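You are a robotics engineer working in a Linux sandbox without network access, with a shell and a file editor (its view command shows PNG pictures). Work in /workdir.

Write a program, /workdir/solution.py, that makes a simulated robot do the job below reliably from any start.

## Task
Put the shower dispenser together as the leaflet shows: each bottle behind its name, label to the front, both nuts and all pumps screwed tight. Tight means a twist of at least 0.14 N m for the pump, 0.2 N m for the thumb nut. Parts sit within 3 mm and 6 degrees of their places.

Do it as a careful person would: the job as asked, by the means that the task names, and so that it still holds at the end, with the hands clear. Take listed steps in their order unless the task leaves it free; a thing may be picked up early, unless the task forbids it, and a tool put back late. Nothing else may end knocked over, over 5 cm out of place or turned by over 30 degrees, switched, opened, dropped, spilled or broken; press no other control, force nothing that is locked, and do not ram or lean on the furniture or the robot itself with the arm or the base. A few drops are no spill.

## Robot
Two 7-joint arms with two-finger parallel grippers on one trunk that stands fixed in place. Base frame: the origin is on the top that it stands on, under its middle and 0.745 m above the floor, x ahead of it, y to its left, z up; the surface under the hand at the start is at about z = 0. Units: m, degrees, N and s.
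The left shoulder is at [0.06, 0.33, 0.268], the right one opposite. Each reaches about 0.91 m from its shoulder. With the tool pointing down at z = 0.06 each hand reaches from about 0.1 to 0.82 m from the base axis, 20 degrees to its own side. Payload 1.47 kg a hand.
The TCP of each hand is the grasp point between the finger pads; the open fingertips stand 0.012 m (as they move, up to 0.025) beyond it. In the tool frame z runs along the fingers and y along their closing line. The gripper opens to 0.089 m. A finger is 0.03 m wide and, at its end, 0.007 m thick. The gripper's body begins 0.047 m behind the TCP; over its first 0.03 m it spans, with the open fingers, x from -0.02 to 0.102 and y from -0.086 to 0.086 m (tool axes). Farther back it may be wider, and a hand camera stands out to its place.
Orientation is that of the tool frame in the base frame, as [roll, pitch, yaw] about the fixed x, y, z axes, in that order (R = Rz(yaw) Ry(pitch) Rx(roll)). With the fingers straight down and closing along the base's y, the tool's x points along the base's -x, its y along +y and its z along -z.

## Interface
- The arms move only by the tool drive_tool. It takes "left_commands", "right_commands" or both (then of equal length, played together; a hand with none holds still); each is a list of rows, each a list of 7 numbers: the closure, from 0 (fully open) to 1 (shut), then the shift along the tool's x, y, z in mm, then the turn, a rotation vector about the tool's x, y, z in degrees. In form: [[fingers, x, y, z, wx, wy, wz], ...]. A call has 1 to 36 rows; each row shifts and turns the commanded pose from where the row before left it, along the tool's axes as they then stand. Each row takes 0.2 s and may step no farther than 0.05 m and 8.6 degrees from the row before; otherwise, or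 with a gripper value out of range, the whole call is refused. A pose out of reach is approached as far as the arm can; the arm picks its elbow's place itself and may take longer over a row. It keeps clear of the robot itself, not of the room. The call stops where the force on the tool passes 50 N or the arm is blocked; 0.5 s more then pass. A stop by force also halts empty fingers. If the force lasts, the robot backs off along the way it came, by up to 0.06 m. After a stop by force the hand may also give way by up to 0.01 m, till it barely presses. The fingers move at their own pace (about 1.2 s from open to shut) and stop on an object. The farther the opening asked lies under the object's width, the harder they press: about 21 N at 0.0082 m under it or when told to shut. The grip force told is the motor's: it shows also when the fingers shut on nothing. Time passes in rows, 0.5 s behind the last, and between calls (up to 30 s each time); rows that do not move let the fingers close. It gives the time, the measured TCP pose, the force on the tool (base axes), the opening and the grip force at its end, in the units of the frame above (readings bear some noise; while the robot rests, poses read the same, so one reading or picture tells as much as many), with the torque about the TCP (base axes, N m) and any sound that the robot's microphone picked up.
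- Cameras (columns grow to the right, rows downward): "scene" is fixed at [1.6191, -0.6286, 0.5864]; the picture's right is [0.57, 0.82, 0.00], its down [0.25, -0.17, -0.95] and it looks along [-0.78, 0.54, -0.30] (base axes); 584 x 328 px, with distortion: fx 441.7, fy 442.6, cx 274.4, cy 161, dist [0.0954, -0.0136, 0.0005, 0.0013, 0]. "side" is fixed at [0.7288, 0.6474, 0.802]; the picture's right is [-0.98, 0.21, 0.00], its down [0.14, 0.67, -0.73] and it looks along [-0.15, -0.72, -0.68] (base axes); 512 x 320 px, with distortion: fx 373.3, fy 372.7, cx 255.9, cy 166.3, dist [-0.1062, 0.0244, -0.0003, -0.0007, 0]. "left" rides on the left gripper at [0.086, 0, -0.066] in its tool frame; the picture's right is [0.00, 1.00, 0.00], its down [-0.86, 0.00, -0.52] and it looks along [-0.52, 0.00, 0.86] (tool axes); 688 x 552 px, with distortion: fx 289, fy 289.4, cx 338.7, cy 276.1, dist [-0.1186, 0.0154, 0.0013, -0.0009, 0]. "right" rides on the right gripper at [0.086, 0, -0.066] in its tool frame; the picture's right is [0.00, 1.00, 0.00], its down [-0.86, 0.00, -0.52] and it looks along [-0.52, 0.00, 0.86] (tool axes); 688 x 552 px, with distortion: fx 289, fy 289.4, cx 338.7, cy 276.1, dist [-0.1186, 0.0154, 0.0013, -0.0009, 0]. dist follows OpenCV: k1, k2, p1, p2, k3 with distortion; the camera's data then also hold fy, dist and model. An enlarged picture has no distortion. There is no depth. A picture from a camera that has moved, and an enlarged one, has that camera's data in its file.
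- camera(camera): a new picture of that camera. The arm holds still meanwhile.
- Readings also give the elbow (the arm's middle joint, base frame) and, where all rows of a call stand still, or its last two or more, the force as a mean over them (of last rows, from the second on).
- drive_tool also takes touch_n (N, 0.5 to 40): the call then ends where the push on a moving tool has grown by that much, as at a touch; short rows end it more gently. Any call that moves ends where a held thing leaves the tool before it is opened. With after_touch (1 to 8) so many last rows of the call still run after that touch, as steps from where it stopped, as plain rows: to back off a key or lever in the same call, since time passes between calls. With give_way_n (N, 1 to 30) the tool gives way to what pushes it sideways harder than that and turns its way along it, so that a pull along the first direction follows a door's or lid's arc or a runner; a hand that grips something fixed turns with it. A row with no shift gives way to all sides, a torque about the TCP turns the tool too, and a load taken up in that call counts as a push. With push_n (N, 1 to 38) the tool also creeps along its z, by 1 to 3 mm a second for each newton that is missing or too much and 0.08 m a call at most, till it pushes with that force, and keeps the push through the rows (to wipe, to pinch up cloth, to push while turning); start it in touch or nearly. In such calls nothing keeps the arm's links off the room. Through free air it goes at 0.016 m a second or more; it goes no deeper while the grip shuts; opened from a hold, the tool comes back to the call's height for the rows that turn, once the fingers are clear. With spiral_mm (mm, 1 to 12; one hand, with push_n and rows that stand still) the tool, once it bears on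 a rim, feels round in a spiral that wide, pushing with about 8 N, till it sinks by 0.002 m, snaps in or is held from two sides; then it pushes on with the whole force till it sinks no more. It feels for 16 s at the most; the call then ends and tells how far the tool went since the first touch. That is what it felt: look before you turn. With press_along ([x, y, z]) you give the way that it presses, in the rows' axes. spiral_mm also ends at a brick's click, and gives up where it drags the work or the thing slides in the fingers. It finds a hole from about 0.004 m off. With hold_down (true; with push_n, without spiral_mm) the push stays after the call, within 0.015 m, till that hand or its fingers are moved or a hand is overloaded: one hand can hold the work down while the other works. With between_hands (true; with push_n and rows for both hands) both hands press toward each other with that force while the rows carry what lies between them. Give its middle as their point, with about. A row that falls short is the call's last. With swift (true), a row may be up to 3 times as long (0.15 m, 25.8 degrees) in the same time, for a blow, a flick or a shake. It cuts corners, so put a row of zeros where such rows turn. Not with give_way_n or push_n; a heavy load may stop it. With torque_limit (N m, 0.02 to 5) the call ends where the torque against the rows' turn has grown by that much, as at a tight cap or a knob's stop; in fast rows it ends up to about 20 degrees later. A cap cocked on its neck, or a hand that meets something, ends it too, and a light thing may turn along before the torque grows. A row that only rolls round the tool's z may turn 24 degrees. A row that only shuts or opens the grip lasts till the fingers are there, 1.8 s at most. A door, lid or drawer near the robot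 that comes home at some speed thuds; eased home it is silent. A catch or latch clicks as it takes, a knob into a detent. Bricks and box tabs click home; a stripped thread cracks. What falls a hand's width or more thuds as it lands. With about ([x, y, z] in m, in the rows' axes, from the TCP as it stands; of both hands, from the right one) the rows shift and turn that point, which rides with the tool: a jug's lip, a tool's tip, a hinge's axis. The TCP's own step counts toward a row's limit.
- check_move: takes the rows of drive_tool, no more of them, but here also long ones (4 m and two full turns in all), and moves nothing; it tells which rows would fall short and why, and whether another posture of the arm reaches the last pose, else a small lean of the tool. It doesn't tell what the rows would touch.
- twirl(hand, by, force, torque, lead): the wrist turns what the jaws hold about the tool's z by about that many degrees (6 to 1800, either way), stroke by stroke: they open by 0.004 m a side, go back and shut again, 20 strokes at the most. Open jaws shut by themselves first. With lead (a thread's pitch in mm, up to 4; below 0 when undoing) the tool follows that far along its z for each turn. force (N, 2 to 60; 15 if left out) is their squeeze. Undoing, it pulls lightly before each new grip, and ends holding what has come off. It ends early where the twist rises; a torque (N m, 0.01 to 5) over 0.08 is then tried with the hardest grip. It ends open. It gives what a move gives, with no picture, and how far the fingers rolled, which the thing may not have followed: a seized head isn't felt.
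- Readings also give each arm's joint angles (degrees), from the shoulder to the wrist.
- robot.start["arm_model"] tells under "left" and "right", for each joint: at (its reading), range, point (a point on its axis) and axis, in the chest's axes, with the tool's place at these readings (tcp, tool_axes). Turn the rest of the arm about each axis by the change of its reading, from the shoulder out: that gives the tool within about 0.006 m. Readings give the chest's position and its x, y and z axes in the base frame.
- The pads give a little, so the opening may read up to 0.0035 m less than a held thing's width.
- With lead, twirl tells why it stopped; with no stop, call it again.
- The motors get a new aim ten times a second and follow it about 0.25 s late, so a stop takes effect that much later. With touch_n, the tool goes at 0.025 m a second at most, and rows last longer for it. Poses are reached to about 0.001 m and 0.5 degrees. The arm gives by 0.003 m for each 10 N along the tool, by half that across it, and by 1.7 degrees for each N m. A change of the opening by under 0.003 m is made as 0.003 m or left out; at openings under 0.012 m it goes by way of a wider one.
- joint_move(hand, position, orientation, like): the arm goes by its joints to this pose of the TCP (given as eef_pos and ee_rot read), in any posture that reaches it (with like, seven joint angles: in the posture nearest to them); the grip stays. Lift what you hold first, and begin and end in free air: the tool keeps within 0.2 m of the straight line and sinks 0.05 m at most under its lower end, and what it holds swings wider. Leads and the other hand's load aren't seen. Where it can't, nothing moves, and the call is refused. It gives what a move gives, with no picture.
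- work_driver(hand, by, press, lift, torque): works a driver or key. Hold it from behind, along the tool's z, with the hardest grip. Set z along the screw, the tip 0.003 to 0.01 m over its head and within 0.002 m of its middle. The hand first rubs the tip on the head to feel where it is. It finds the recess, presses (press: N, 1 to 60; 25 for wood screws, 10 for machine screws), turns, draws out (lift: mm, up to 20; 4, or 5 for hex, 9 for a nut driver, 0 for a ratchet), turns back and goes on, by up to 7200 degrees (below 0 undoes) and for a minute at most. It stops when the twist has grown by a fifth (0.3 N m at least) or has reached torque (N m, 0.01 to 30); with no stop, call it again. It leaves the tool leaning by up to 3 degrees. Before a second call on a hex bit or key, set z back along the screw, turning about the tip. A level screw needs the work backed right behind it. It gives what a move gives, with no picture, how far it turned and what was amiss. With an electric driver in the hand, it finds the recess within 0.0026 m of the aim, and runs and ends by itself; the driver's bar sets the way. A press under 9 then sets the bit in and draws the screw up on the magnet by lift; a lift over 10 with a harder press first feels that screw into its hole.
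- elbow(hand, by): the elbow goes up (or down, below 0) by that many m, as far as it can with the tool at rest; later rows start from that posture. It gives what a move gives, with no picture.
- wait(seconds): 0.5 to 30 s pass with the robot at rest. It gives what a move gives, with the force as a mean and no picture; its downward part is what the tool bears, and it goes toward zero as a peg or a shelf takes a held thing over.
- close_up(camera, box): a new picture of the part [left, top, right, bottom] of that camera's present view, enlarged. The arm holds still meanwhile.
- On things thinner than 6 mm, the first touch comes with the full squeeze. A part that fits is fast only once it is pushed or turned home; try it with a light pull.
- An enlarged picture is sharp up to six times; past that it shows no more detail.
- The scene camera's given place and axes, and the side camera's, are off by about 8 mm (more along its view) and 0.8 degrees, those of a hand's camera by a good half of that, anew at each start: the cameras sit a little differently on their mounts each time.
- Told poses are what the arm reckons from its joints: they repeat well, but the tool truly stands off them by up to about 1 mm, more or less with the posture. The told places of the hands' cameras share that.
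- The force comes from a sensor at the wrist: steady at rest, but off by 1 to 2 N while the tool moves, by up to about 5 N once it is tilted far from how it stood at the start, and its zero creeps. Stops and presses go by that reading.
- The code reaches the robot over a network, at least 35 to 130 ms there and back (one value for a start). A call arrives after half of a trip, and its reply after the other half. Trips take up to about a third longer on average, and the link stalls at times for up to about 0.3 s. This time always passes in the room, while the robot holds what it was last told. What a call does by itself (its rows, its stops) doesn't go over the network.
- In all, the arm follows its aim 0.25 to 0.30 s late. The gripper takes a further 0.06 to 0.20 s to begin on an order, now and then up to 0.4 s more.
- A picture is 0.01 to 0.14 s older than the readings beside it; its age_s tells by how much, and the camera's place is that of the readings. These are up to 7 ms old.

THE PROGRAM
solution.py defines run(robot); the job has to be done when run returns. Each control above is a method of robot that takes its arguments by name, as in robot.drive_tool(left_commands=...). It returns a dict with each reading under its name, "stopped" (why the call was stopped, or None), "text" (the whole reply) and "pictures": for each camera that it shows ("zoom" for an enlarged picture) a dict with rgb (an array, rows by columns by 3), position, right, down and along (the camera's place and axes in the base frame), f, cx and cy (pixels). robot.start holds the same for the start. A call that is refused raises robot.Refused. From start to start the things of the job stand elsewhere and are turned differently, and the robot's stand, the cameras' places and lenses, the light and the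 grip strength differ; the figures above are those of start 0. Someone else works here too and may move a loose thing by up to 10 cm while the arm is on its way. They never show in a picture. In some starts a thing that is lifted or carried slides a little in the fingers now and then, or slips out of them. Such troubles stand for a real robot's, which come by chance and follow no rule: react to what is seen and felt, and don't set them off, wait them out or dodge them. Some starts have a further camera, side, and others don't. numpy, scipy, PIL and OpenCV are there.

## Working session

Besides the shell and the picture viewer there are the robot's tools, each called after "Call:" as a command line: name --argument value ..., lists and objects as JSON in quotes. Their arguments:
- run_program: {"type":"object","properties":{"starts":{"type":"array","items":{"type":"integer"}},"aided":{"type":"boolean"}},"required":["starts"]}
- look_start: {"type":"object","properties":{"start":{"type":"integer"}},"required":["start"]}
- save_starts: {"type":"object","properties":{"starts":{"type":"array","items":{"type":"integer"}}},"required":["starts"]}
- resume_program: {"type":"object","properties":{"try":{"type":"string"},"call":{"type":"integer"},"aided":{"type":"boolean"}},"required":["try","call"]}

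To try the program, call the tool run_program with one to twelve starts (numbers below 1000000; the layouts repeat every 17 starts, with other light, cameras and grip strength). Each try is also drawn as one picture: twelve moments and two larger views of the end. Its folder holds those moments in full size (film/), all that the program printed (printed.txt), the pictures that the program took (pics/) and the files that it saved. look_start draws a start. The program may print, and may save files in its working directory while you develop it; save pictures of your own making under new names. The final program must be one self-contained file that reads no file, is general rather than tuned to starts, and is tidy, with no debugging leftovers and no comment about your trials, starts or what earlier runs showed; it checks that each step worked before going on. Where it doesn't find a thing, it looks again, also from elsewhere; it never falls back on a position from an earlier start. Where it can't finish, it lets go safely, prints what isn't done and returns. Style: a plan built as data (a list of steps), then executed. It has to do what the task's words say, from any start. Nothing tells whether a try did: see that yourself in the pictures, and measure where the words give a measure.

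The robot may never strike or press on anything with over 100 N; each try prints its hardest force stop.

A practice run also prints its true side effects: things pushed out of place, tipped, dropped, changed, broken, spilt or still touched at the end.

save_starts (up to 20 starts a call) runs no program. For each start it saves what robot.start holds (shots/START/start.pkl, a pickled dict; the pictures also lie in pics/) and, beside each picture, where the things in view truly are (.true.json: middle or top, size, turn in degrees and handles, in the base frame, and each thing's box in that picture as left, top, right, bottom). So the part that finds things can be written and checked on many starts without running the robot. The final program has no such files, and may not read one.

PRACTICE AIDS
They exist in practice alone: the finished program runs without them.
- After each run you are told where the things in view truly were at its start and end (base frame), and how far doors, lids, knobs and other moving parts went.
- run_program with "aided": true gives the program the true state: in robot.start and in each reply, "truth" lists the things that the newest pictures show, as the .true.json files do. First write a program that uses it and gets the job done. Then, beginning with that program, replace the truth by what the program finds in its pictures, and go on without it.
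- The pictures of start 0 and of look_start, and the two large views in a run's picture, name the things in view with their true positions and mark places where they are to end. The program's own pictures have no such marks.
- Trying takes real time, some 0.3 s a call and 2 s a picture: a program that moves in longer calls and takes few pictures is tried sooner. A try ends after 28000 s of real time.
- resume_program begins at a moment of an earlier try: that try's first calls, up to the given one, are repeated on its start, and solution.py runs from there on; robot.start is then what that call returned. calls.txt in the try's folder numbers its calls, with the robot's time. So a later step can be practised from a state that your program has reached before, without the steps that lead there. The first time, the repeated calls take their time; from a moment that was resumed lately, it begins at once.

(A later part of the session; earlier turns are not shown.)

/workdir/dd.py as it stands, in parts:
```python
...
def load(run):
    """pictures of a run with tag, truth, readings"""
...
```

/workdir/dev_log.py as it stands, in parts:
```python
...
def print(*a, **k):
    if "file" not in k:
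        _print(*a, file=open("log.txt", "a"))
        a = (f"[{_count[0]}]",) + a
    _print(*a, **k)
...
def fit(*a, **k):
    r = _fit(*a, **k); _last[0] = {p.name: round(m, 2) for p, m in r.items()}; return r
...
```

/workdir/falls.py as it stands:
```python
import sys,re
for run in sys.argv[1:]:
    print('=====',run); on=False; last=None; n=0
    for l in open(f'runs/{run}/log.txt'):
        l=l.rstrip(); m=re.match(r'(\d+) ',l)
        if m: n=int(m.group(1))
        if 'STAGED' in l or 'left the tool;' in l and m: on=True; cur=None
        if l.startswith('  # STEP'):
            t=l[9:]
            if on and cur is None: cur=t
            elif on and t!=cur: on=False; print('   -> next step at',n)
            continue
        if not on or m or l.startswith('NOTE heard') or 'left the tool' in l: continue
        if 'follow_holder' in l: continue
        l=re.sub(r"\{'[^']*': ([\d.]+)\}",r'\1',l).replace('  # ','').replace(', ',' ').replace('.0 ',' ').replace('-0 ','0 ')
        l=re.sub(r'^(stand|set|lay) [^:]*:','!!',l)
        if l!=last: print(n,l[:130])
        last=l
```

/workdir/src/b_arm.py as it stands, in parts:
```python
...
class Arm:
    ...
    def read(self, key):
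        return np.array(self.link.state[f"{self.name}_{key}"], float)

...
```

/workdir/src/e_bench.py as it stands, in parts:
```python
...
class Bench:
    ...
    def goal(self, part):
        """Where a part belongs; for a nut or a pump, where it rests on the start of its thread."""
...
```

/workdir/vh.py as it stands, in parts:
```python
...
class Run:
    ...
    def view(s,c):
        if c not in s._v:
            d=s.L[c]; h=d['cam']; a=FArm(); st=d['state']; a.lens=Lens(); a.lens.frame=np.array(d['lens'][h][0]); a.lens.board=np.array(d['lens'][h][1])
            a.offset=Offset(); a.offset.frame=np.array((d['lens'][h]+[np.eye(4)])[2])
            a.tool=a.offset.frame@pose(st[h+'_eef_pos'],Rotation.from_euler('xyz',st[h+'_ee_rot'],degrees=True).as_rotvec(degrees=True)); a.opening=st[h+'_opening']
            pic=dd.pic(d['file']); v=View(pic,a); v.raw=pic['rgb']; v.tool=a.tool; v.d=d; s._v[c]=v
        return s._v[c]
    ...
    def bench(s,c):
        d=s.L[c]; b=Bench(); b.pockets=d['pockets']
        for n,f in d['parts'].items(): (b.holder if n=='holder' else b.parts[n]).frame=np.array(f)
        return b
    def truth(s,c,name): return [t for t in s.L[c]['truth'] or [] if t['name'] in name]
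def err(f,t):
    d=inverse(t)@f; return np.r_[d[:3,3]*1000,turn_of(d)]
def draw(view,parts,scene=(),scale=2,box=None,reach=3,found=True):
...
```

```bash
cd /workdir; cat vh.py; cat lg.sh; sed -n 60,120p dev_log.py; ls runs/046_start114 runs/046_start114/pics | head -30; grep -n "inspect\|look the work" runs/046_start114/log.txt | head -20
```

```text
"""offline harness: loads sources, rebuilds Views and bench state from saved runs (020+)"""
import re,json,glob,os,sys,types,time,numpy as np,cv2,dd
sys.modules['vhG']=types.ModuleType('vhG'); G=sys.modules['vhG'].__dict__
for f in sorted(glob.glob('/workdir/src/[a-g]_*.py')): exec(compile(open(f).read(),f,'exec'),G)
globals().update({k:v for k,v in G.items() if not k.startswith('__')})
np.set_printoptions(precision=1,suppress=True,linewidth=200)
def true_frame(t):
    c=np.array(t["centre"],float); yaw=t["yaw"]-90; z=t["foot_top_z"][0]
    if t["name"]=="pump": return upright((c[0],c[1],t["foot_top_z"][1]-PUMP_TOP),yaw)@pose((-0.0077,0,0))
    return upright((c[0],c[1],z),yaw)
class FArm: pass
class Run:
    def __init__(s,run):
        s.name=run; s.L={d['call']:d for d in dd.load(run)}; s._v={}
    def view(s,c):
        if c not in s._v:
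            d=s.L[c]; h=d['cam']; a=FArm(); st=d['state']; a.lens=Lens(); a.lens.frame=np.array(d['lens'][h][0]); a.lens.board=np.array(d['lens'][h][1])
            a.offset=Offset(); a.offset.frame=np.array((d['lens'][h]+[np.eye(4)])[2])
            a.tool=a.offset.frame@pose(st[h+'_eef_pos'],Rotation.from_euler('xyz',st[h+'_ee_rot'],degrees=True).as_rotvec(degrees=True)); a.opening=st[h+'_opening']
            pic=dd.pic(d['file']); v=View(pic,a); v.raw=pic['rgb']; v.tool=a.tool; v.d=d; s._v[c]=v
        return s._v[c]
    def views(s,a,b): return [s.view(c) for c in s.L if a<=c<=b]
    def tagged(s,t): return [c for c,d in s.L.items() if t in d['tag']]
    def bench(s,c):
        d=s.L[c]; b=Bench(); b.pockets=d['pockets']
        for n,f in d['parts'].items(): (b.holder if n=='holder' else b.parts[n]).frame=np.array(f)
        return b
    def truth(s,c,name): return [t for t in s.L[c]['truth'] or [] if t['name'] in name]
def err(f,t):
    d=inverse(t)@f; return np.r_[d[:3,3]*1000,turn_of(d)]
def draw(view,parts,scene=(),scale=2,box=None,reach=3,found=True):
    im=cv2.resize(view.raw[:,:,::-1],None,fx=scale,fy=scale,interpolation=cv2.INTER_CUBIC)
    allp=[]
    for p in parts:
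        e=Edges(view,p,scene,reach); allp+=[view.pixels(apply(p.frame,[HEARTS.get(p.kind,(0,0,0))]))[0]]
        for px,n,m,w in zip(e.pixels,e.normals,e.miss,e.weight):
            q=(px+.5)*scale-.5; cv2.circle(im,tuple(int(x) for x in np.round(q*8)),8,(0,255,255),-1,cv2.LINE_AA,3)
            if w>.3 and found:
                q=(px+n*m+.5)*scale-.5; cv2.circle(im,tuple(int(x) for x in np.round(q*8)),6,(0,0,255),-1,cv2.LINE_AA,3)
    if box and len(allp):
        c=np.clip(np.mean(allp,0)*scale,box//2,np.array(im.shape[1::-1])-box//2).astype(int); im=im[c[1]-box//2:c[1]+box//2,c[0]-box//2:c[0]+box//2]
    return im
#!/bin/bash
# lg.sh rundir from to
awk -v a=$2 -v b=$3 '{ if ($1 ~ /^[0-9]+$/) n=$1; if (n>=a && n<=b) print }' runs/$1/log.txt | sed 's/; the commanded pose[^|]*//; s/the force on the tool changed by as much as was asked/TOUCH/; s/ hand)/)/' | cut -c1-${4:-330}
        return r
    setattr(cls, name, wrapped)
_wrap(Bench, "recheck", lambda s, a: a[0]); _wrap(Bench, "in_fingers", lambda s, a: a[0]); _wrap(Bench, "find", lambda s, a: a[0])
_wrap(Bench, "follow_holder", lambda s, a: s.holder); _wrap(Bench, "follow_neck", lambda s, a: s.bottle_under(a[0])); _wrap(Bench, "calibrate", lambda s, a: s.holder)
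_init = Job.__init__
def _i(self, robot): _job[0] = self; _init(self, robot)
Job.__init__ = _i
def _titled(title, action):
    def go(job, *a):
        _note("STEP", title); action(job, *a)
        if title.startswith("screw"): _note("turned", round(job.bench.parts[a[0]].screwed))
    return go
PLAN = [(s[0], _titled(s[0], s[1]), *s[2:]) for s in PLAN]
_run = run
def run(robot):
    t0 = _time.time()
    try:
        _run(robot)
    except Exception:
        print(_tb.format_exc())
    b = _job[0].bench
    for p in b.known[1:]: _note("end", p.name, _d(b.holder.frame, p.frame))
    print("real time", round(_time.time() - t0), "cpu", round(_time.process_time()), "turned", [round(p.screwed) for p in b.parts.values() if p.screwed])
runs/046_start114:
calls.txt
film
film.png
log.txt
pics
printed.txt
solution.py
truth.jsonl

runs/046_start114/pics:
000_left.json
000_left.png
000_right.json
000_right.png
000_scene.json
000_scene.png
000_side.json
000_side.png
007_right.json
007_right.png
009_right.json
009_right.png
011_right.json
011_right.png
014_right.json
014_right.png
020_left.json
020_left.png
023_left.json
504:  # STEP look the work over
515:look the work over: not seen in place: shower gel bottle, hand soap bottle
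516:  # STEP look the work over
526:look the work over: not seen in place: shower gel bottle, hand soap bottle
527:  # STEP look the work over
537:look the work over: not seen in place: shower gel bottle, hand soap bottle
538:  # STEP look the work over
548:look the work over: not seen in place: shower gel bottle, hand soap bottle
549:  # STEP look the work over
559:look the work over: not seen in place: shower gel bottle, hand soap bottle
560:  # STEP look the work over
570:look the work over: not seen in place: shower gel bottle, hand soap bottle
571:  # STEP look the work over
581:look the work over: not seen in place: shower gel bottle, hand soap bottle
582:  # STEP look the work over
592:look the work over: not seen in place: shower gel bottle, hand soap bottle
593:  # STEP look the work over
603:look the work over: not seen in place: shower gel bottle, hand soap bottle
604:  # STEP look the work over
614:look the work over: not seen in place: shower gel bottle, hand soap bottle
```

```bash
cd /workdir && cat > t70.py <<'EOF'
from vh import *
import sys
runs=sorted(glob.glob('runs/037_*')+glob.glob('runs/042_*')+glob.glob('runs/046_*'))
for rn in runs:
    r=Run(rn.split('/')[1]) if False else None
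    try: r=Run(rn)
    except Exception as e:
        try: r=Run(rn.split('/')[1])
        except Exception as e: print(rn,'no log'); continue
    L=open(rn+'/log.txt').read().split('\n')
    i=[k for k,l in enumerate(L) if 'STEP look the work' in l]
    if not i: continue
    cs=[int(l.split()[0]) for l in L[i[0]:] if ' camera ' in l][:4]
    views=[r.view(c) for c in cs]; b=r.bench(cs[0])
    m=fit(views,dict.fromkeys(b.parts.values(),(0.003,0.003,0.002,0,0,3)),b.known)
    print(rn[5:],[round(x,2) for x in m.values()],[ (err(p.frame,b.goal(p))[[0,1,2,5]]).round(1).tolist() for p in list(b.parts.values())[:3]])
EOF
python t70.py
```

```text
037_start47 [0.56, 0.46, 0.73, 0.88, 0.81, 0.9, 0.84, 0.84, 0.89] [[1.8, -1.3, 0.2, 0.5], [2.4, -0.4, 0.9, -0.3], [2.1, -0.3, 0.9, -1.8]]
037_start48 [0.54, 0.55, 0.79, 0.9, 0.86, 0.88, 0.86, 0.86, 0.86] [[1.6, -1.4, -0.0, 0.8], [2.3, -0.1, 0.7, -0.6], [1.4, 0.5, -0.3, -2.5]]
037_start49 [0.67, 0.71, 0.61, 0.82, 0.81, 0.84, 0.85, 0.86, 0.82] [[1.5, -0.1, 1.0, -1.1], [2.2, 0.1, 0.9, -3.3], [0.9, -0.6, -0.2, -1.7]]
037_start50 [0.63, 0.45, 0.68, 0.89, 0.91, 0.88, 0.9, 0.81, 0.84] [[1.2, -0.7, 0.1, -0.9], [1.6, -0.9, 0.6, -1.4], [0.8, 0.4, -0.4, -2.7]]
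037_start51 [0.58, 0.53, 0.77, 0.89, 0.8, 0.89, 0.88, 0.85, 0.88] [[1.4, -0.5, 0.1, -0.1], [2.1, -0.9, 1.1, 1.3], [1.5, 0.0, -0.0, -1.7]]
037_start52 [0.54, 0.48, 0.83, 0.84, 0.82, 0.91, 0.86, 0.84, 0.88] [[1.5, -0.6, 0.5, 0.5], [1.6, -0.6, 0.5, 0.2], [0.7, 0.4, -0.6, -1.7]]
037_start53 [0.6, 0.45, 0.71, 0.83, 0.81, 0.93, 0.9, 0.84, 0.89] [[1.2, -0.3, 0.3, 0.2], [1.3, -0.5, 0.5, -0.3], [1.3, -0.3, 0.8, -1.1]]
037_start54 [0.58, 0.62, 0.79, 0.84, 0.84, 0.92, 0.88, 0.85, 0.89] [[1.7, -0.8, -0.1, 0.2], [2.1, 0.1, 0.7, -0.9], [1.1, 0.3, -0.5, -2.4]]
042_start55 [0.54, 0.45, 0.66, 0.9, 0.82, 0.88, 0.85, 0.84, 0.86] [[1.7, -0.8, 0.1, 0.3], [2.2, -0.1, 1.0, -0.8], [1.9, -0.0, 0.6, -1.8]]
042_start56 [0.55, 0.54, 0.81, 0.87, 0.86, 0.9, 0.88, 0.84, 0.89] [[1.5, -0.4, 0.0, 0.2], [1.4, -0.7, 0.4, 0.6], [1.0, 0.3, -0.1, -2.1]]
042_start57 [0.78, 0.64, 0.62, 0.9, 0.84, 0.83, 0.86, 0.87, 0.85] [[1.6, -0.1, 0.3, -1.2], [1.9, -1.0, 0.4, -1.3], [1.6, 0.6, 0.3, -2.7]]
042_start58 [0.65, 0.53, 0.8, 0.89, 0.85, 0.9, 0.91, 0.83, 0.89] [[1.5, -0.9, 0.3, 0.1], [1.6, -0.8, 0.4, 0.0], [1.1, -0.0, -0.5, -2.2]]
042_start59 [0.5, 0.37, 0.63, 0.91, 0.81, 0.94, 0.86, 0.86, 0.87] [[1.2, -1.2, -0.6, 0.2], [0.7, -1.4, -0.5, 1.5], [1.2, -0.1, -0.3, -1.9]]
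042_start60 [0.53, 0.51, 0.74, 0.89, 0.81, 0.87, 0.9, 0.84, 0.87] [[1.7, -0.6, 0.9, 0.2], [2.1, -0.6, 0.9, -0.0], [1.8, -0.4, 0.4, -1.8]]
042_start61 [0.54, 0.39, 0.75, 0.9, 0.89, 0.89, 0.72, 0.85, 0.87] [[0.8, -1.9, -0.6, 0.9], [0.6, -1.4, -0.5, 2.0], [1.0, 0.2, -0.3, -2.0]]
042_start62 [0.6, 0.56, 0.81, 0.87, 0.84, 0.9, 0.85, 0.82, 0.88] [[1.3, -1.2, 0.0, 0.1], [1.9, -1.1, 1.1, 1.3], [1.0, -0.0, -0.3, -2.2]]
046_start108 [0.89, 0.71, 0.88, 0.92, 0.89, 0.86, 0.91, 0.89, 0.9] [[1.0, -0.5, -0.2, -1.0], [1.6, -0.7, 0.6, -2.2], [1.1, -0.2, 0.0, -2.0]]
046_start109 [0.58, 0.55, 0.76, 0.86, 0.85, 0.91, 0.88, 0.79, 0.9] [[2.1, -0.1, 0.4, 0.2], [2.5, -0.6, 0.8, 1.5], [1.6, 0.5, 0.2, -2.1]]
046_start110 [0.47, 0.43, 0.74, 0.89, 0.82, 0.91, 0.87, 0.84, 0.87] [[1.4, -1.0, -0.2, 0.5], [2.0, -0.3, 0.5, -0.4], [1.6, 0.3, -0.5, -2.2]]
046_start111 [0.65, 0.46, 0.78, 0.89, 0.86, 0.89, 0.92, 0.87, 0.88] [[1.4, -0.7, -0.3, -0.2], [1.6, -0.9, 0.5, 0.9], [0.8, 0.2, -0.7, -1.4]]
046_start112 [0.42, 0.32, 0.47, 0.85, 0.86, 0.87, 0.89, 0.86, 0.71] [[1.5, -1.2, 0.5, 1.2], [2.0, -0.4, 0.7, -0.0], [1.3, 0.7, 0.0, -2.6]]
046_start113 [0.53, 0.5, 0.72, 0.88, 0.85, 0.9, 0.89, 0.86, 0.9] [[1.9, -0.4, 0.4, 0.4], [1.9, -0.4, 0.7, 0.3], [0.8, 0.7, -0.5, -2.1]]
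046_start114 [0.79, 0.85, 0.21, 0.92, 0.88, 0.86, 0.88, 0.9, 0.87] [[1.0, 0.2, 0.3, -1.1], [1.3, 0.3, 0.4, -2.3], [-0.1, -0.8, 0.9, -0.2]]
046_start60 [0.55, 0.41, 0.67, 0.87, 0.84, 0.88, 0.89, 0.86, 0.85] [[0.9, -0.9, 0.4, 0.8], [1.3, -0.2, 0.8, -0.0], [1.0, 0.4, 0.1, -2.3]]
```

```bash
cd /workdir && cat > t71.py <<'EOF'
from vh import *
import sys
rn=sys.argv[1]
r=Run(rn)
L=open(rn+'/log.txt').read().split('\n')
i=[k for k,l in enumerate(L) if 'STEP look the work' in l]
cs=[int(l.split()[0]) for l in L[i[0]:] if ' camera ' in l][:4]
views=[r.view(c) for c in cs]; b=r.bench(cs[0])
ims=[draw(v,list(b.parts.values())[:3],b.known,scale=2,box=640) for v in views]
cv2.imwrite('v/insp.png',np.vstack([np.hstack(ims[:2]),np.hstack(ims[2:])]))
EOF
python t71.py runs/046_start114 || python t71.py 046_start114; head -20 dd.py
```

```text
import json,glob,numpy as np,cv2,os
def load(run):
    """pictures of a run with tag, truth, readings"""
    run=run if run.startswith('/') else '/workdir/runs/'+run
    fs=[f for f in sorted(glob.glob(run+'/pics/*.png'),key=lambda f:int(os.path.basename(f).split('_')[0])) if not os.path.basename(f).startswith('000_')]
    out=[]
    if not fs: return [json.loads(l) for l in open(run+'/truth.jsonl')]
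    for f,l in zip(fs,open(run+'/truth.jsonl')):
        d=json.loads(l); d['file']=f; assert d['cams'][0] in f,(f,d['cams']); out.append(d)
    return out
def pic(f):
    d=json.load(open(f[:-4]+'.json')); d['rgb']=cv2.imread(f)[:,:,::-1].copy(); d['file']=f; return dTraceback (most recent call last):
  File "/workdir/t71.py", line 4, in <module>
    r=Run(rn)
  File "/workdir/vh.py", line 14, in __init__
    s.name=run; s.L={d['call']:d for d in dd.load(run)}; s._v={}
                                          ~~~~~~~^^^^^
  File "/workdir/dd.py", line 7, in load
    if not fs: return [json.loads(l) for l in open(run+'/truth.jsonl')]
                                              ~~~~^^^^^^^^^^^^^^^^^^^^
FileNotFoundError: [Errno 2] No such file or directory: '/workdir/runs/runs/046_start114/truth.jsonl'
Traceback (most recent call last):
  File "/workdir/t71.py", line 5, in <module>
    L=open(rn+'/log.txt').read().split('\n')
      ~~~~^^^^^^^^^^^^^^^
FileNotFoundError: [Errno 2] No such file or directory: '046_start114/log.txt'
```

```bash
cd /workdir && sed -i "s#open(rn+#open('runs/'+rn+#" t71.py && python t71.py 046_start114
```

```text
(no output)
```

View /workdir/v/insp.png

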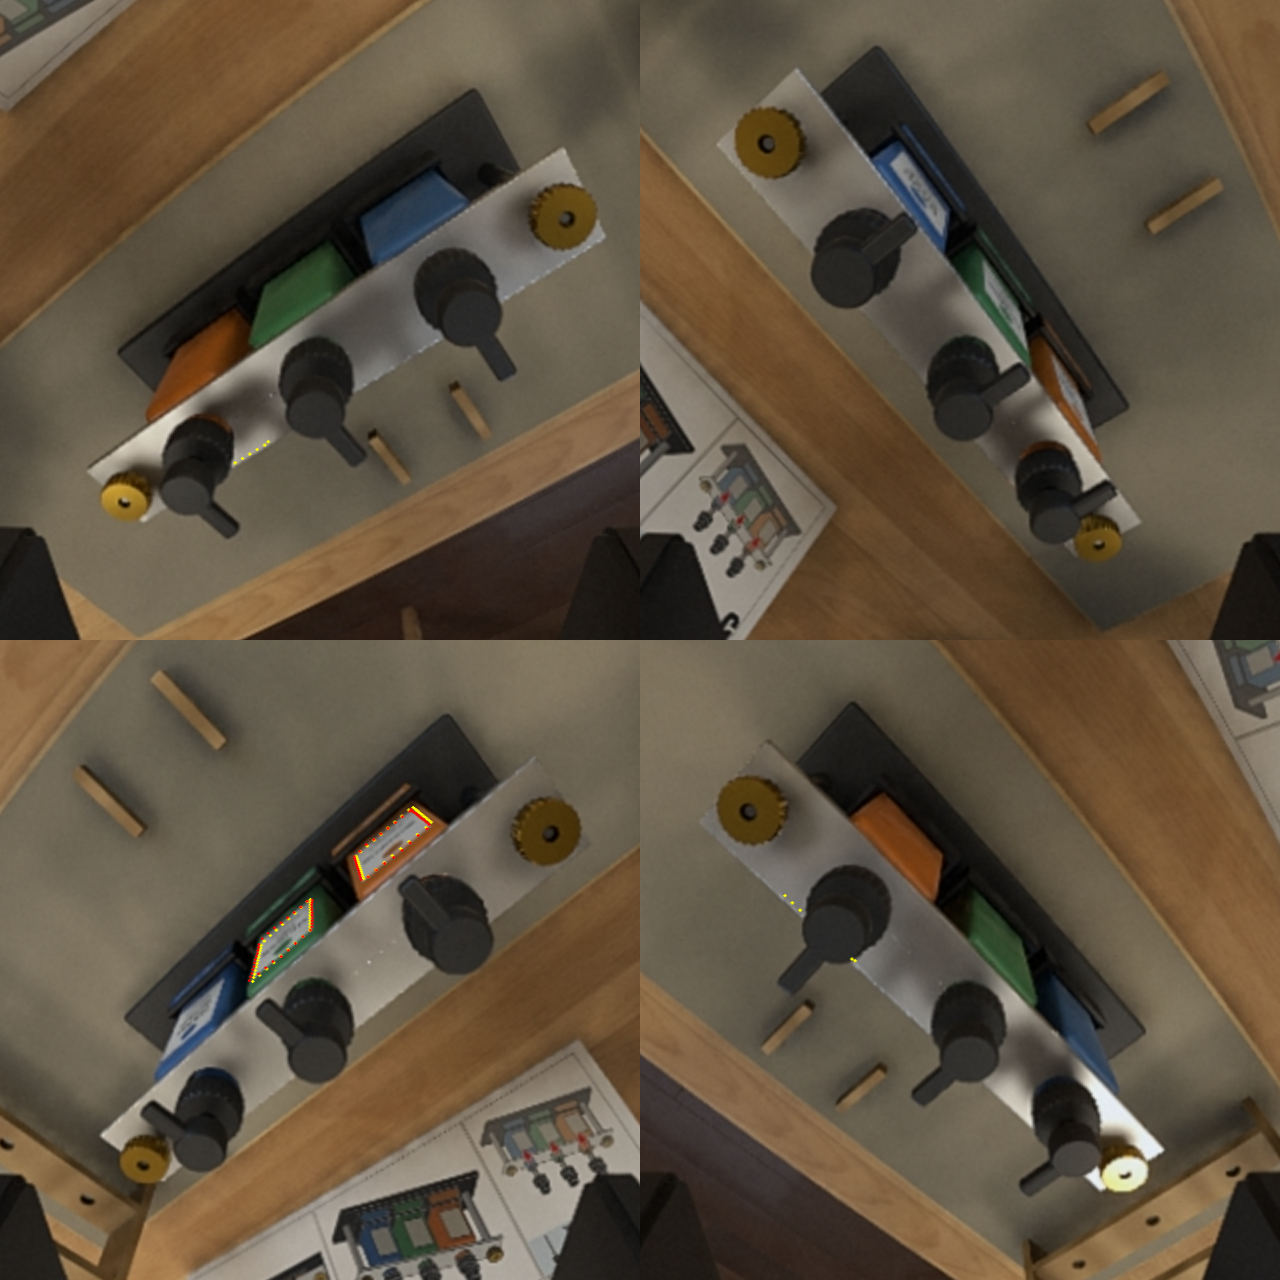

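```bash
cd /workdir && python - <<'EOF'
import json
last=None
for l in open('runs/046_start111/truth.jsonl'):
    d=json.loads(l)
    for t in d['truth'] or []:
        if 'leaflet' in t['name']:
            k=(tuple(round(x,3) for x in t['centre']),t['yaw'])
            if k!=last: print(d['call'],d['tag'],k, 'prev seen', pc if last else None); 
            last=k; pc=d['call']
print(t)
EOF
cat t62.py; python - <<'EOF'
import pickle
d=pickle.load(open('/tmp/le.pkl','rb'))
for k in list(d.items() if isinstance(d,dict) else d)[:17]: print(k)
EOF
```

```text
4 look_from<look_around ((0.197, 0.035, 0.133), 94.0) prev seen None
221 take<push_out ((0.21, 0.042, 0.133), 90.0) prev seen 209
240 look_at_load<set_aside ((0.213, 0.021, 0.133), 91.0) prev seen 221
{'name': 'beige work board', 'centre': [0.51, 0.02, 0.061], 'size': [0.72, 0.29, 0.121], 'yaw': 90.0, 'tilt': 0, 'foot_top_z': [0.0, 0.121]}
from vh import *
import pickle
LE={}
for s in range(17):
    ts=[t for f in glob.glob(f'shots/{s}/pics/*.true.json') for t in (lambda j: j if isinstance(j,list) else j.get('things',j))(json.load(open(f)))]
    h=next(t for t in ts if 'holder' in t['name']); l=next((t for t in ts if 'leaflet' in t['name']),None)
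    H=true_frame(h); LE[s]=(H,l)
    print(s,'holder',np.round(H[:2,3]*1000),round(heading(H)),'leaf',np.round(apply(inverse(H),l['centre'])*1000),l['size'],round(wrap(l['yaw']-h['yaw'])),l['foot_top_z'])
pickle.dump(LE,open('/tmp/le.pkl','wb'))
(0, (array([[ 1.   ,  0.   ,  0.   ,  0.515],
       [ 0.   ,  1.   ,  0.   , -0.03 ],
       [ 0.   ,  0.   ,  1.   ,  0.009],
       [ 0.   ,  0.   ,  0.   ,  1.   ]]), {'name': 'shower dispenser leaflet', 'centre': [0.235, 0.001, 0.133], 'size': [0.42, 0.193, 0.265], 'yaw': 105.0, 'tilt': 0, 'foot_top_z': [0.0, 0.265], 'box': [305, 80, 477, 264]}))
(1, (array([[1.   , 0.   , 0.   , 0.515],
       [0.   , 1.   , 0.   , 0.07 ],
       [0.   , 0.   , 1.   , 0.009],
       [0.   , 0.   , 0.   , 1.   ]]), {'name': 'shower dispenser leaflet', 'centre': [0.271, 0.178, 0.133], 'size': [0.42, 0.193, 0.265], 'yaw': 98.0, 'tilt': 0, 'foot_top_z': [0.0, 0.265], 'box': [153, 94, 265, 207]}))
(2, (array([[1.   , 0.   , 0.   , 0.515],
       [0.   , 1.   , 0.   , 0.07 ],
       [0.   , 0.   , 1.   , 0.009],
       [0.   , 0.   , 0.   , 1.   ]]), {'name': 'shower dispenser leaflet', 'centre': [0.233, 0.099, 0.133], 'size': [0.42, 0.193, 0.265], 'yaw': 89.0, 'tilt': 0, 'foot_top_z': [0.0, 0.265], 'box': [103, 69, 228, 200]}))
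(3, (array([[ 1.   ,  0.   ,  0.   ,  0.515],
       [ 0.   ,  1.   ,  0.   , -0.03 ],
       [ 0.   ,  0.   ,  1.   ,  0.009],
       [ 0.   ,  0.   ,  0.   ,  1.   ]]), {'name': 'shower dispenser leaflet', 'centre': [0.22, -0.016, 0.133], 'size': [0.42, 0.193, 0.265], 'yaw': 84.0, 'tilt': 0, 'foot_top_z': [0.0, 0.265], 'box': [311, 55, 463, 238]}))
(4, (array([[ 1.   ,  0.   ,  0.   ,  0.515],
       [ 0.   ,  1.   ,  0.   , -0.03 ],
       [ 0.   ,  0.   ,  1.   ,  0.009],
       [ 0.   ,  0.   ,  0.   ,  1.   ]]), {'name': 'shower dispenser leaflet', 'centre': [0.223, 0.019, 0.133], 'size': [0.42, 0.193, 0.265], 'yaw': 86.0, 'tilt': 0, 'foot_top_z': [0.0, 0.265], 'box': [67, 84, 194, 230]}))
(5, (array([[1.   , 0.   , 0.   , 0.515],
       [0.   , 1.   , 0.   , 0.07 ],
       [0.   , 0.   , 1.   , 0.009],
       [0.   , 0.   , 0.   , 1.   ]]), {'name': 'shower dispenser leaflet', 'centre': [0.261, 0.136, 0.133], 'size': [0.42, 0.193, 0.265], 'yaw': 94.0, 'tilt': 0, 'foot_top_z': [0.0, 0.265], 'box': [306, 60, 494, 243]}))
(6, (array([[ 0.70710678,  0.70710678,  0.        ,  0.414     ],
       [-0.70710678,  0.70710678,  0.        ,  0.039     ],
       [ 0.        ,  0.        ,  1.        ,  0.009     ],
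       [ 0.        ,  0.        ,  0.        ,  1.        ]]), {'name': 'shower dispenser leaflet', 'centre': [0.269, 0.297, 0.133], 'size': [0.42, 0.193, 0.265], 'yaw': 67.0, 'tilt': 0, 'foot_top_z': [0.0, 0.265], 'box': [289, 85, 457, 246]}))
(7, (array([[1.   , 0.   , 0.   , 0.515],
       [0.   , 1.   , 0.   , 0.02 ],
       [0.   , 0.   , 1.   , 0.009],
       [0.   , 0.   , 0.   , 1.   ]]), {'name': 'shower dispenser leaflet', 'centre': [0.204, 0.009, 0.133], 'size': [0.42, 0.193, 0.265], 'yaw': 92.0, 'tilt': 0, 'foot_top_z': [0.0, 0.265], 'box': [304, 64, 422, 210]}))
(8, (array([[ 1.   ,  0.   ,  0.   ,  0.515],
       [ 0.   ,  1.   ,  0.   , -0.03 ],
       [ 0.   ,  0.   ,  1.   ,  0.009],
       [ 0.   ,  0.   ,  0.   ,  1.   ]]), {'name': 'shower dispenser leaflet', 'centre': [0.218, 0.013, 0.133], 'size': [0.42, 0.193, 0.265], 'yaw': 94.0, 'tilt': 0, 'foot_top_z': [0.0, 0.265], 'box': [230, 83, 336, 200]}))
(9, (array([[1.   , 0.   , 0.   , 0.465],
       [0.   , 1.   , 0.   , 0.02 ],
       [0.   , 0.   , 1.   , 0.009],
       [0.   , 0.   , 0.   , 1.   ]]), {'name': 'shower dispenser leaflet', 'centre': [0.197, 0.035, 0.133], 'size': [0.42, 0.193, 0.265], 'yaw': 94.0, 'tilt': 0, 'foot_top_z': [0.0, 0.265], 'box': [291, 55, 471, 222]}))
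(10, (array([[ 1.   ,  0.   ,  0.   ,  0.465],
       [ 0.   ,  1.   ,  0.   , -0.03 ],
       [ 0.   ,  0.   ,  1.   ,  0.009],
       [ 0.   ,  0.   ,  0.   ,  1.   ]]), {'name': 'shower dispenser leaflet', 'centre': [0.193, 0.028, 0.133], 'size': [0.42, 0.193, 0.265], 'yaw': 82.0, 'tilt': 0, 'foot_top_z': [0.0, 0.265], 'box': [303, 72, 464, 231]}))
(11, (array([[1.   , 0.   , 0.   , 0.515],
       [0.   , 1.   , 0.   , 0.02 ],
       [0.   , 0.   , 1.   , 0.009],
       [0.   , 0.   , 0.   , 1.   ]]), {'name': 'shower dispenser leaflet', 'centre': [0.259, 0.072, 0.133], 'size': [0.42, 0.193, 0.265], 'yaw': 99.0, 'tilt': 0, 'foot_top_z': [0.0, 0.265], 'box': [241, 85, 353, 200]}))
(12, (array([[ 0.70710678,  0.70710678,  0.        ,  0.414     ],
       [-0.70710678,  0.70710678,  0.        ,  0.039     ],
       [ 0.        ,  0.        ,  1.        ,  0.009     ],
       [ 0.        ,  0.        ,  0.        ,  1.        ]]), {'name': 'shower dispenser leaflet', 'centre': [0.305, 0.327, 0.133], 'size': [0.42, 0.193, 0.265], 'yaw': 42.0, 'tilt': 0, 'foot_top_z': [0.0, 0.265], 'box': [302, 68, 440, 211]}))
(13, (array([[ 1.   ,  0.   ,  0.   ,  0.515],
       [ 0.   ,  1.   ,  0.   , -0.03 ],
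       [ 0.   ,  0.   ,  1.   ,  0.009],
       [ 0.   ,  0.   ,  0.   ,  1.   ]]), {'name': 'shower dispenser leaflet', 'centre': [0.238, 0.081, 0.133], 'size': [0.42, 0.193, 0.265], 'yaw': 83.0, 'tilt': 0, 'foot_top_z': [0.0, 0.265], 'box': [242, 102, 350, 219]}))
(14, (array([[ 1.   ,  0.   ,  0.   ,  0.515],
       [ 0.   ,  1.   ,  0.   , -0.03 ],
       [ 0.   ,  0.   ,  1.   ,  0.009],
       [ 0.   ,  0.   ,  0.   ,  1.   ]]), {'name': 'shower dispenser leaflet', 'centre': [0.226, 0.042, 0.133], 'size': [0.42, 0.193, 0.265], 'yaw': 95.0, 'tilt': 0, 'foot_top_z': [0.0, 0.265], 'box': [300, 84, 435, 228]}))
(15, (array([[ 0.70710678, -0.70710678,  0.        ,  0.456     ],
       [ 0.70710678,  0.70710678,  0.        , -0.011     ],
       [ 0.        ,  0.        ,  1.        ,  0.009     ],
       [ 0.        ,  0.        ,  0.        ,  1.        ]]), {'name': 'shower dispenser leaflet', 'centre': [0.271, -0.186, 0.076], 'size': [0.42, 0.193, 0.265], 'yaw': 135.0, 'tilt': 99, 'foot_top_z': [-0.04, 0.191], 'box': [187, 135, 313, 194]}))
(16, (array([[ 1.   ,  0.   ,  0.   ,  0.515],
       [ 0.   ,  1.   ,  0.   , -0.08 ],
       [ 0.   ,  0.   ,  1.   ,  0.009],
       [ 0.   ,  0.   ,  0.   ,  1.   ]]), {'name': 'shower dispenser leaflet', 'centre': [0.229, -0.043, 0.133], 'size': [0.42, 0.193, 0.265], 'yaw': 86.0, 'tilt': 0, 'foot_top_z': [0.0, 0.265], 'box': [298, 52, 467, 224]}))
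```

```bash
cd /workdir && ./lg.sh 046_start111 180 262 260; python falls.py 046 2>/dev/null | tail
```

```text
180 382 r drive 4  [0.4644, -0.1016, 0.2185] [180.0, 0.1, 63.3] F [0.2, -0.2, -0.1] M [0.03, 0.03, 0.0] op 0.0365 0.0 j [14, 16, 0, -34] 
181 camera right check<screw
  # follow_holder holder None {'holder': 0.94} [0.3, -1.0, 0.0, -0.0, -0.0, 0.0]
  # recheck thumb nut 1 0.84 {'thumb nut 1': 0.84} [-0.7, -0.8, -0.1, 0.0, 0.0, 0.0]
  # turned 2254
  # STEP set thumb nut 2 on its thread
182 384 r drive 5 {'swift': 1.0} [0.4648, -0.1017, 0.3203] [180.0, 0.1, 63.3] F [0.3, -0.1, 0.4] M [0.01, 0.05, 0.0] op 0.0365 0.1 j [14, 16, 1, -34] 
183 386 r joint 0  [0.2986, -0.4203, 0.4009] [-179.8, -0.2, -20.5] F [0.3, -0.1, 0.2] M [0.01, 0.05, 0.0] op 0.0365 0.0 j [-20, -1, 0, 0] 
184 387 l drive 2 {'swift': 1.0} [0.2798, 0.2999, 0.4198] [180.0, -0.1, -7.7] F [0.2, 0.7, -0.5] M [-0.13, 0.02, 0.0] op 0.0413 0.0 j [8, 0, 0, 0] 
185 390 l joint 0  [0.5449, 0.1925, 0.3202] [179.8, 20.1, -35.0] F [-0.1, 0.5, -0.2] M [-0.05, -0.03, 0.02] op 0.0413 0.0 j [30, -16, 0, -21] 
186 392 l drive 8  [0.5459, 0.1929, 0.1107] [-179.8, 19.9, -34.8] F [-0.1, 0.4, -0.5] M [-0.03, -0.02, 0.01] op 0.0413 0.0 j [30, -14, 0, -18] 
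187 camera left take<fit_part
  # recheck thumb nut 2 0.95 {'thumb nut 2': 0.95} [-0.0, -0.3, -0.0, -0.0, -0.0, 0.6]
188 393 l drive 2  [0.5441, 0.1933, 0.1055] [-179.8, 20.0, -34.3] F [-0.1, 0.3, -0.4] M [-0.02, -0.03, 0.01] op 0.0413 0.0 j [30, -14, 1, -18] 
189 396 l drive 15 {'touch_n': 5.0} [0.5245, 0.207, 0.0399] [-179.8, 20.0, -34.4] F [-0.2, 0.4, -0.3] M [-0.04, -0.03, 0.01] op 0.0413 0.1 j [31, -15, 2, -19] 
190 398 l drive 1  [0.5245, 0.207, 0.0399] [-179.8, 20.0, -34.4] F [-0.2, 0.4, -0.5] M [-0.04, -0.02, 0.02] op 0.0 14.7 j [31, -15, 2, -19] 
set thumb nut 2 on its thread: the fingers did not close on the thumb nut 2
191 399 l drive 1  [0.5244, 0.207, 0.0399] [-179.8, 20.0, -34.4] F [-0.1, 0.5, -0.7] M [-0.03, -0.01, 0.02] op 0.0139 0.1 j [31, -15, 2, -19] 
192 401 l drive 5  [0.5416, 0.1955, 0.0965] [-179.8, 19.9, -34.4] F [-0.3, 0.4, -0.7] M [-0.04, -0.04, 0.0] op 0.0139 0.1 j [31, -15, 1, -19] 
  # STEP set thumb nut 2 on its thread
193 404 l drive 12 {'swift': 1.0} [0.4588, 0.1746, 0.3202] [-179.8, 0.1, -156.2] F [0.2, 0.7, -0.5] M [-0.13, 0.01, -0.01] op 0.0888 0.1 j [33, -11, -2, -133] 
194 camera left look_from<look_around
195 406 l drive 9 {'swift': 1.0} [0.5553, 0.1503, 0.3203] [180.0, -0.2, -65.0] F [0.1, 0.6, -0.6] M [-0.11, 0.01, -0.01] op 0.0888 0.0 j [30, -11, 2, -46] 
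196 camera left look_from<look_around
197 409 l drive 9 {'swift': 1.0} [0.5794, 0.2455, 0.3197] [179.9, -0.1, 35.7] F [0.2, 0.6, -0.6] M [-0.11, 0.03, -0.01] op 0.0888 0.0 j [32, -26, 4, 42] 
198 camera left look_from<look_around
199 410 l drive 3 {'swift': 1.0} [0.5795, 0.2454, 0.3197] [179.9, -0.1, 35.7] F [0.1, 0.4, -0.4] M [-0.09, 0.01, -0.01] op 0.0888 0.1 j [32, -26, 4, 42] 
200 413 l joint 0  [0.484, 0.2704, 0.3202] [-179.9, -0.2, 127.0] F [0.2, 0.8, -0.6] M [-0.14, 0.01, 0.0] op 0.0888 0.1 j [-4, 11, 2, 133] 
201 camera left look_from<look_around
  # find thumb nut 2 True {'thumb nut 2': 0.9} ('at', [2.2, 236.8, 0.0, -0.0, 0.0, -6.5])
202 416 l drive 2 {'swift': 1.0} [0.484, 0.2705, 0.3202] [-179.9, -0.2, 126.9] F [0.3, 0.8, -0.4] M [-0.13, 0.03, 0.0] op 0.0888 0.1 j [-4, 11, 2, 133] 
203 420 l joint 0  [0.533, 0.0746, 0.3202] [179.9, -0.1, -70.1] F [0.2, 0.7, -0.6] M [-0.13, 0.02, -0.01] op 0.0888 0.1 j [24, 5, -1, -41] 
204 422 l drive 5  [0.5336, 0.0753, 0.2065] [179.9, 0.0, -70.0] F [0.2, 0.7, -0.6] M [-0.13, 0.03, -0.01] op 0.0888 0.1 j [28, 0, 0, -42] 
205 camera left look_from<look_at_front
206 close_up left look_from<look_at_front
207 424 l drive 8 {'swift': 1.0} [0.4415, 0.0428, 0.2062] [179.7, 0.2, -145.0] F [0.2, 0.6, -0.6] M [-0.12, 0.02, 0.0] op 0.0888 0.0 j [28, 10, -1, -107] 
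208 camera left look_from<look_at_front
209 close_up left look_from<look_at_front
210 426 l drive 5 {'swift': 1.0} [0.442, 0.0429, 0.3199] [179.8, 0.2, -144.9] F [0.0, 0.5, -0.7] M [-0.09, 0.0, -0.01] op 0.0888 0.0 j [27, 10, 0, -108] 
211 431 l joint 0  [0.4412, 0.471, 0.3199] [179.8, -0.2, 144.9] F [0.3, 0.4, -0.6] M [-0.08, 0.02, -0.01] op 0.0888 0.1 j [-33, 11, 3, 122] 
212 433 l drive 5  [0.4416, 0.4698, 0.2066] [-179.8, 0.2, 144.9] F [0.2, 0.7, -0.6] M [-0.12, 0.02, 0.0] op 0.0888 0.1 j [-32, 11, 3, 122] 
213 camera left look_from<look_at_front
214 close_up left look_from<look_at_front
215 436 l drive 8 {'swift': 1.0} [0.533, 0.4388, 0.2072] [179.9, -0.1, 70.1] F [0.0, 0.7, -0.7] M [-0.12, -0.01, -0.01] op 0.0888 0.0 j [-25, 12, -1, 58] 
216 camera left look_from<look_at_front
217 close_up left look_from<look_at_front
  # find thumb nut 2 True {'thumb nut 2': 0.68} [-0.9, 0.9, 0.0, -0.0, -0.0, 7.1]
  # recheck pump 1 0.93 {'pump 1': 0.93} [-0.0, -0.2, 0.1, 0.0, -0.0, 0.0]
  # recheck pump 2 0.95 {'pump 2': 0.95} [-0.1, -0.1, 0.1, -0.0, -0.0, -0.1]
  # recheck pump 3 0.9 {'pump 3': 0.9} [-0.1, 0.0, 0.0, -0.0, -0.0, -0.1]
218 448 l drive 5 {'swift': 1.0} [0.5329, 0.4388, 0.3201] [180.0, 0.1, 70.1] F [0.1, 0.8, -0.7] M [-0.13, 0.0, 0.0] op 0.0487 0.1 j [-25, 12, 0, 57] 
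219 451 l joint 0  [0.4344, 0.2592, 0.3199] [-179.8, 19.9, -89.5] F [-0.3, 0.8, -0.5] M [-0.07, -0.05, -0.02] op 0.0487 0.0 j [43, -18, -22, -61] 
220 452 l drive 5  [0.4348, 0.2595, 0.2232] [-179.9, 20.3, -90.0] F [-0.3, 0.6, -0.5] M [-0.05, -0.06, -0.02] op 0.0487 0.2 j [42, -19, -24, -57] 
221 camera left take<push_out
  # recheck pump 1 0.97 {'pump 1': 0.97} [-0.4, 0.4, -0.1, -0.0, -0.0, -0.3]
222 454 l drive 2  [0.4341, 0.2604, 0.2181] [179.6, 20.0, -90.2] F [-0.2, 0.7, -0.6] M [-0.06, -0.04, -0.01] op 0.0487 0.0 j [41, -19, -23, -57] 
223 457 l drive 15 {'touch_n': 5.0} [0.4343, 0.284, 0.1524] [179.6, 20.0, -90.2] F [-0.1, 0.5, -0.5] M [-0.04, -0.04, -0.01] op 0.0487 0.0 j [39, -22, -26, -57] 
224 459 l drive 1  [0.4341, 0.2841, 0.1524] [179.9, 20.2, -90.4] F [-0.7, 0.7, 0.1] M [-0.05, -0.06, -0.02] op 0.0329 27.5 j [39, -21, -26, -57] 
225 461 l drive 10  [0.4344, 0.2841, 0.2675] [179.9, 20.1, -90.4] F [-0.4, 0.4, -0.9] M [-0.02, -0.07, -0.03] op 0.0329 28.3 j [39, -18, -24, -62] 
226 463 l drive 6  [0.4343, 0.2839, 0.3599] [179.8, 20.2, -90.4] F [-0.2, 0.5, -0.8] M [-0.04, -0.05, -0.01] op 0.0329 28.2 j [41, -18, -24, -65] 
227 465 l joint 0  [0.4668, 0.446, 0.3598] [-180.0, 0.0, -90.4] F [0.1, 0.6, -0.8] M [-0.1, -0.01, -0.01] op 0.0329 28.0 j [-15, -1, 0, -106] 
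228 467 l joint 0  [0.4663, 0.4453, 0.3606] [-179.7, -56.8, -90.5] F [1.4, 0.7, -0.7] M [-0.17, 0.09, -0.22] op 0.0329 27.8 j [-47, 7, 43, -127] 
229 468 l elbow 0 {'by': 0.2} [0.4663, 0.4452, 0.3602] [-179.8, -56.7, -90.4] F [1.4, 0.5, -0.7] M [-0.16, 0.09, -0.22] op 0.0329 27.9 j [-47, 7, 43, -127] left hand out of reach, approached as far as the arm can: row 1
230 470 l drive 9  [0.4664, 0.4455, 0.1786] [-179.8, -56.7, -90.4] F [1.4, 0.6, -0.5] M [-0.15, 0.09, -0.21] op 0.0329 27.6 j [-44, 6, 39, -142] 
231 camera left look_at_load<push_with_tube
  # in_fingers pump 1 None {'pump 1': 0.17} [0.3, 0.7, -0.7, -0.4, 0.1, -0.1]
232 476 l drive 26 {'touch_n': 3.0} [0.4663, 0.4458, 0.0536] [-179.8, -56.7, -90.4] F [1.3, 0.5, -0.4] M [-0.13, 0.08, -0.21] op 0.0329 28.1 j [-43, 6, 39, -151] 
233 482 l drive 24 {'touch_n': 4.0} [0.4663, 0.3803, 0.0544] [-179.8, -56.7, -90.4] F [1.4, 0.9, -0.4] M [-0.15, 0.1, -0.23] op 0.0329 27.6 j [-40, 10, 44, -150] 
234 484 l drive 9  [0.4654, 0.4457, 0.0537] [-179.8, -56.7, -90.3] F [1.3, 0.5, -0.5] M [-0.14, 0.09, -0.22] op 0.0329 28.1 j [-43, 7, 39, -151] 
235 486 l drive 4  [0.4656, 0.4452, 0.084] [-179.8, -56.7, -90.4] F [1.5, 0.7, -0.7] M [-0.17, 0.1, -0.23] op 0.0329 27.6 j [-44, 7, 39, -149] 
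236 488 l drive 12  [0.4648, 0.4469, 0.3609] [-179.7, -56.7, -90.4] F [1.2, 0.6, -0.7] M [-0.17, 0.09, -0.21] op 0.0329 27.9 j [-47, 6, 43, -127] 
237 490 l joint 0  [0.4356, 0.2842, 0.3603] [179.9, -0.1, -90.0] F [0.0, 0.7, -0.9] M [-0.09, -0.02, -0.01] op 0.0329 27.7 j [7, 0, 0, -83] 
238 492 l joint 0  [0.4357, 0.2842, 0.3602] [179.5, 20.3, -90.1] F [-0.6, 0.5, -0.9] M [-0.03, -0.1, -0.03] op 0.0329 27.8 j [22, -2, -19, -69] 
239 493 l drive 5  [0.4352, 0.2845, 0.2782] [179.6, 20.1, -90.1] F [-0.4, 0.4, -0.5] M [-0.03, -0.07, -0.03] op 0.0329 28.1 j [21, -2, -20, -66] 
240 camera left look_at_load<set_aside
  # in_fingers pump 1 None {'pump 1': 0.14} [0.2, -0.2, 0.0, 0.2, -0.2, 0.2]
241 494 l drive 2  [0.4348, 0.2841, 0.2665] [179.5, 20.2, -90.1] F [-0.3, 0.6, -0.5] M [-0.06, -0.06, -0.01] op 0.0329 27.5 j [21, -2, -20, -65] 
242 496 l drive 6 {'touch_n': 2.0} [0.4346, 0.284, 0.2448] [179.6, 20.1, -90.6] F [-0.3, 0.3, -0.8] M [-0.01, -0.06, -0.01] op 0.0329 27.9 j [21, -3, -21, -64] 
243 500 l drive 17 {'touch_n': 5.0} [0.4343, 0.2851, 0.1684] [179.6, 20.2, -90.6] F [-0.3, 0.3, -0.7] M [0.0, -0.06, -0.01] op 0.0329 28.5 j [20, -3, -23, -60] 
244 501 l drive 2  [0.4347, 0.2847, 0.1651] [179.7, 20.1, -90.1] F [-0.3, 0.4, -0.8] M [-0.02, -0.05, -0.01] op 0.0329 27.4 j [20, -3, -23, -60] 
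245 504 l drive 7 {'touch_n': 3.0} [0.4351, 0.2843, 0.1507] [179.6, 20.1, -90.1] F [-0.9, 0.5, 0.1] M [-0.02, -0.08, -0.02] op 0.0329 28.6 j [20, -3, -23, -59] stopped in row 7 (left): TOUCH
246 505 l drive 1  [0.4351, 0.2843, 0.1507] [179.6, 20.1, -90.1] F [-0.2, 0.5, -0.6] M [-0.02, -0.05, -0.01] op 0.0437 0.2 j [20, -3, -23, -59] 
247 506 l drive 4  [0.4347, 0.2632, 0.2077] [179.7, 20.1, -90.1] F [-0.4, 0.4, -0.8] M [0.0, -0.07, -0.03] op 0.0437 0.0 j [22, -1, -20, -60] 
248 508 l drive 8 {'swift': 1.0} [0.3793, 0.2467, 0.3204] [-179.9, 0.1, -149.9] F [0.2, 0.3, -0.7] M [-0.06, 0.01, -0.01] op 0.0888 0.0 j [34, -15, -8, -128] 
249 camera left look_from<look_around
250 511 l drive 9 {'swift': 1.0} [0.4778, 0.2356, 0.3207] [-179.7, 0.2, -57.9] F [0.1, 0.5, -0.7] M [-0.1, 0.0, 0.0] op 0.0888 0.1 j [20, -6, -2, -44] 
251 camera left look_from<look_around
252 514 l drive 9 {'swift': 1.0} [0.4886, 0.3346, 0.3203] [179.8, 0.1, 45.6] F [0.2, 0.6, -0.6] M [-0.1, 0.01, -0.01] op 0.0888 0.1 j [5, -6, -1, 46] 
253 camera left look_from<look_around
254 516 l drive 9 {'swift': 1.0} [0.3897, 0.345, 0.3199] [179.9, 0.1, 137.6] F [0.0, 0.5, -0.7] M [-0.09, -0.01, -0.01] op 0.0888 0.1 j [-6, 3, 2, 134] 
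255 camera left look_from<look_around
  # find pump 1 True {'pump 1': 0.96} ('at', [-30.1, 269.0, 112.3, -0.0, 0.0, 90.8])
256 523 l drive 3 {'swift': 1.0} [0.371, 0.3671, 0.3198] [179.9, 0.1, 141.8] F [-0.1, 0.4, -0.6] M [-0.09, -0.04, -0.01] op 0.0888 0.1 j [-9, 1, 1, 134] 
257 camera left look_from<look_around
258 close_up left look_from<look_around
259 525 l drive 9 {'swift': 1.0} [0.5124, 0.3518, 0.3198] [-179.9, -0.2, 47.8] F [0.2, 0.6, -0.5] M [-0.1, 0.02, 0.0] op 0.0888 0.1 j [5, -7, -1, 46] 
260 camera left look_from<look_around
261 close_up left look_from<look_around
262 528 l drive 10 {'swift': 1.0} [0.4966, 0.2108, 0.3193] [179.9, 0.2, -60.0] F [0.0, 0.7, -0.5] M [-0.11, -0.01, -0.01] op 0.0888 0.0 j [17, -2, 0, -45] 
===== 046
```

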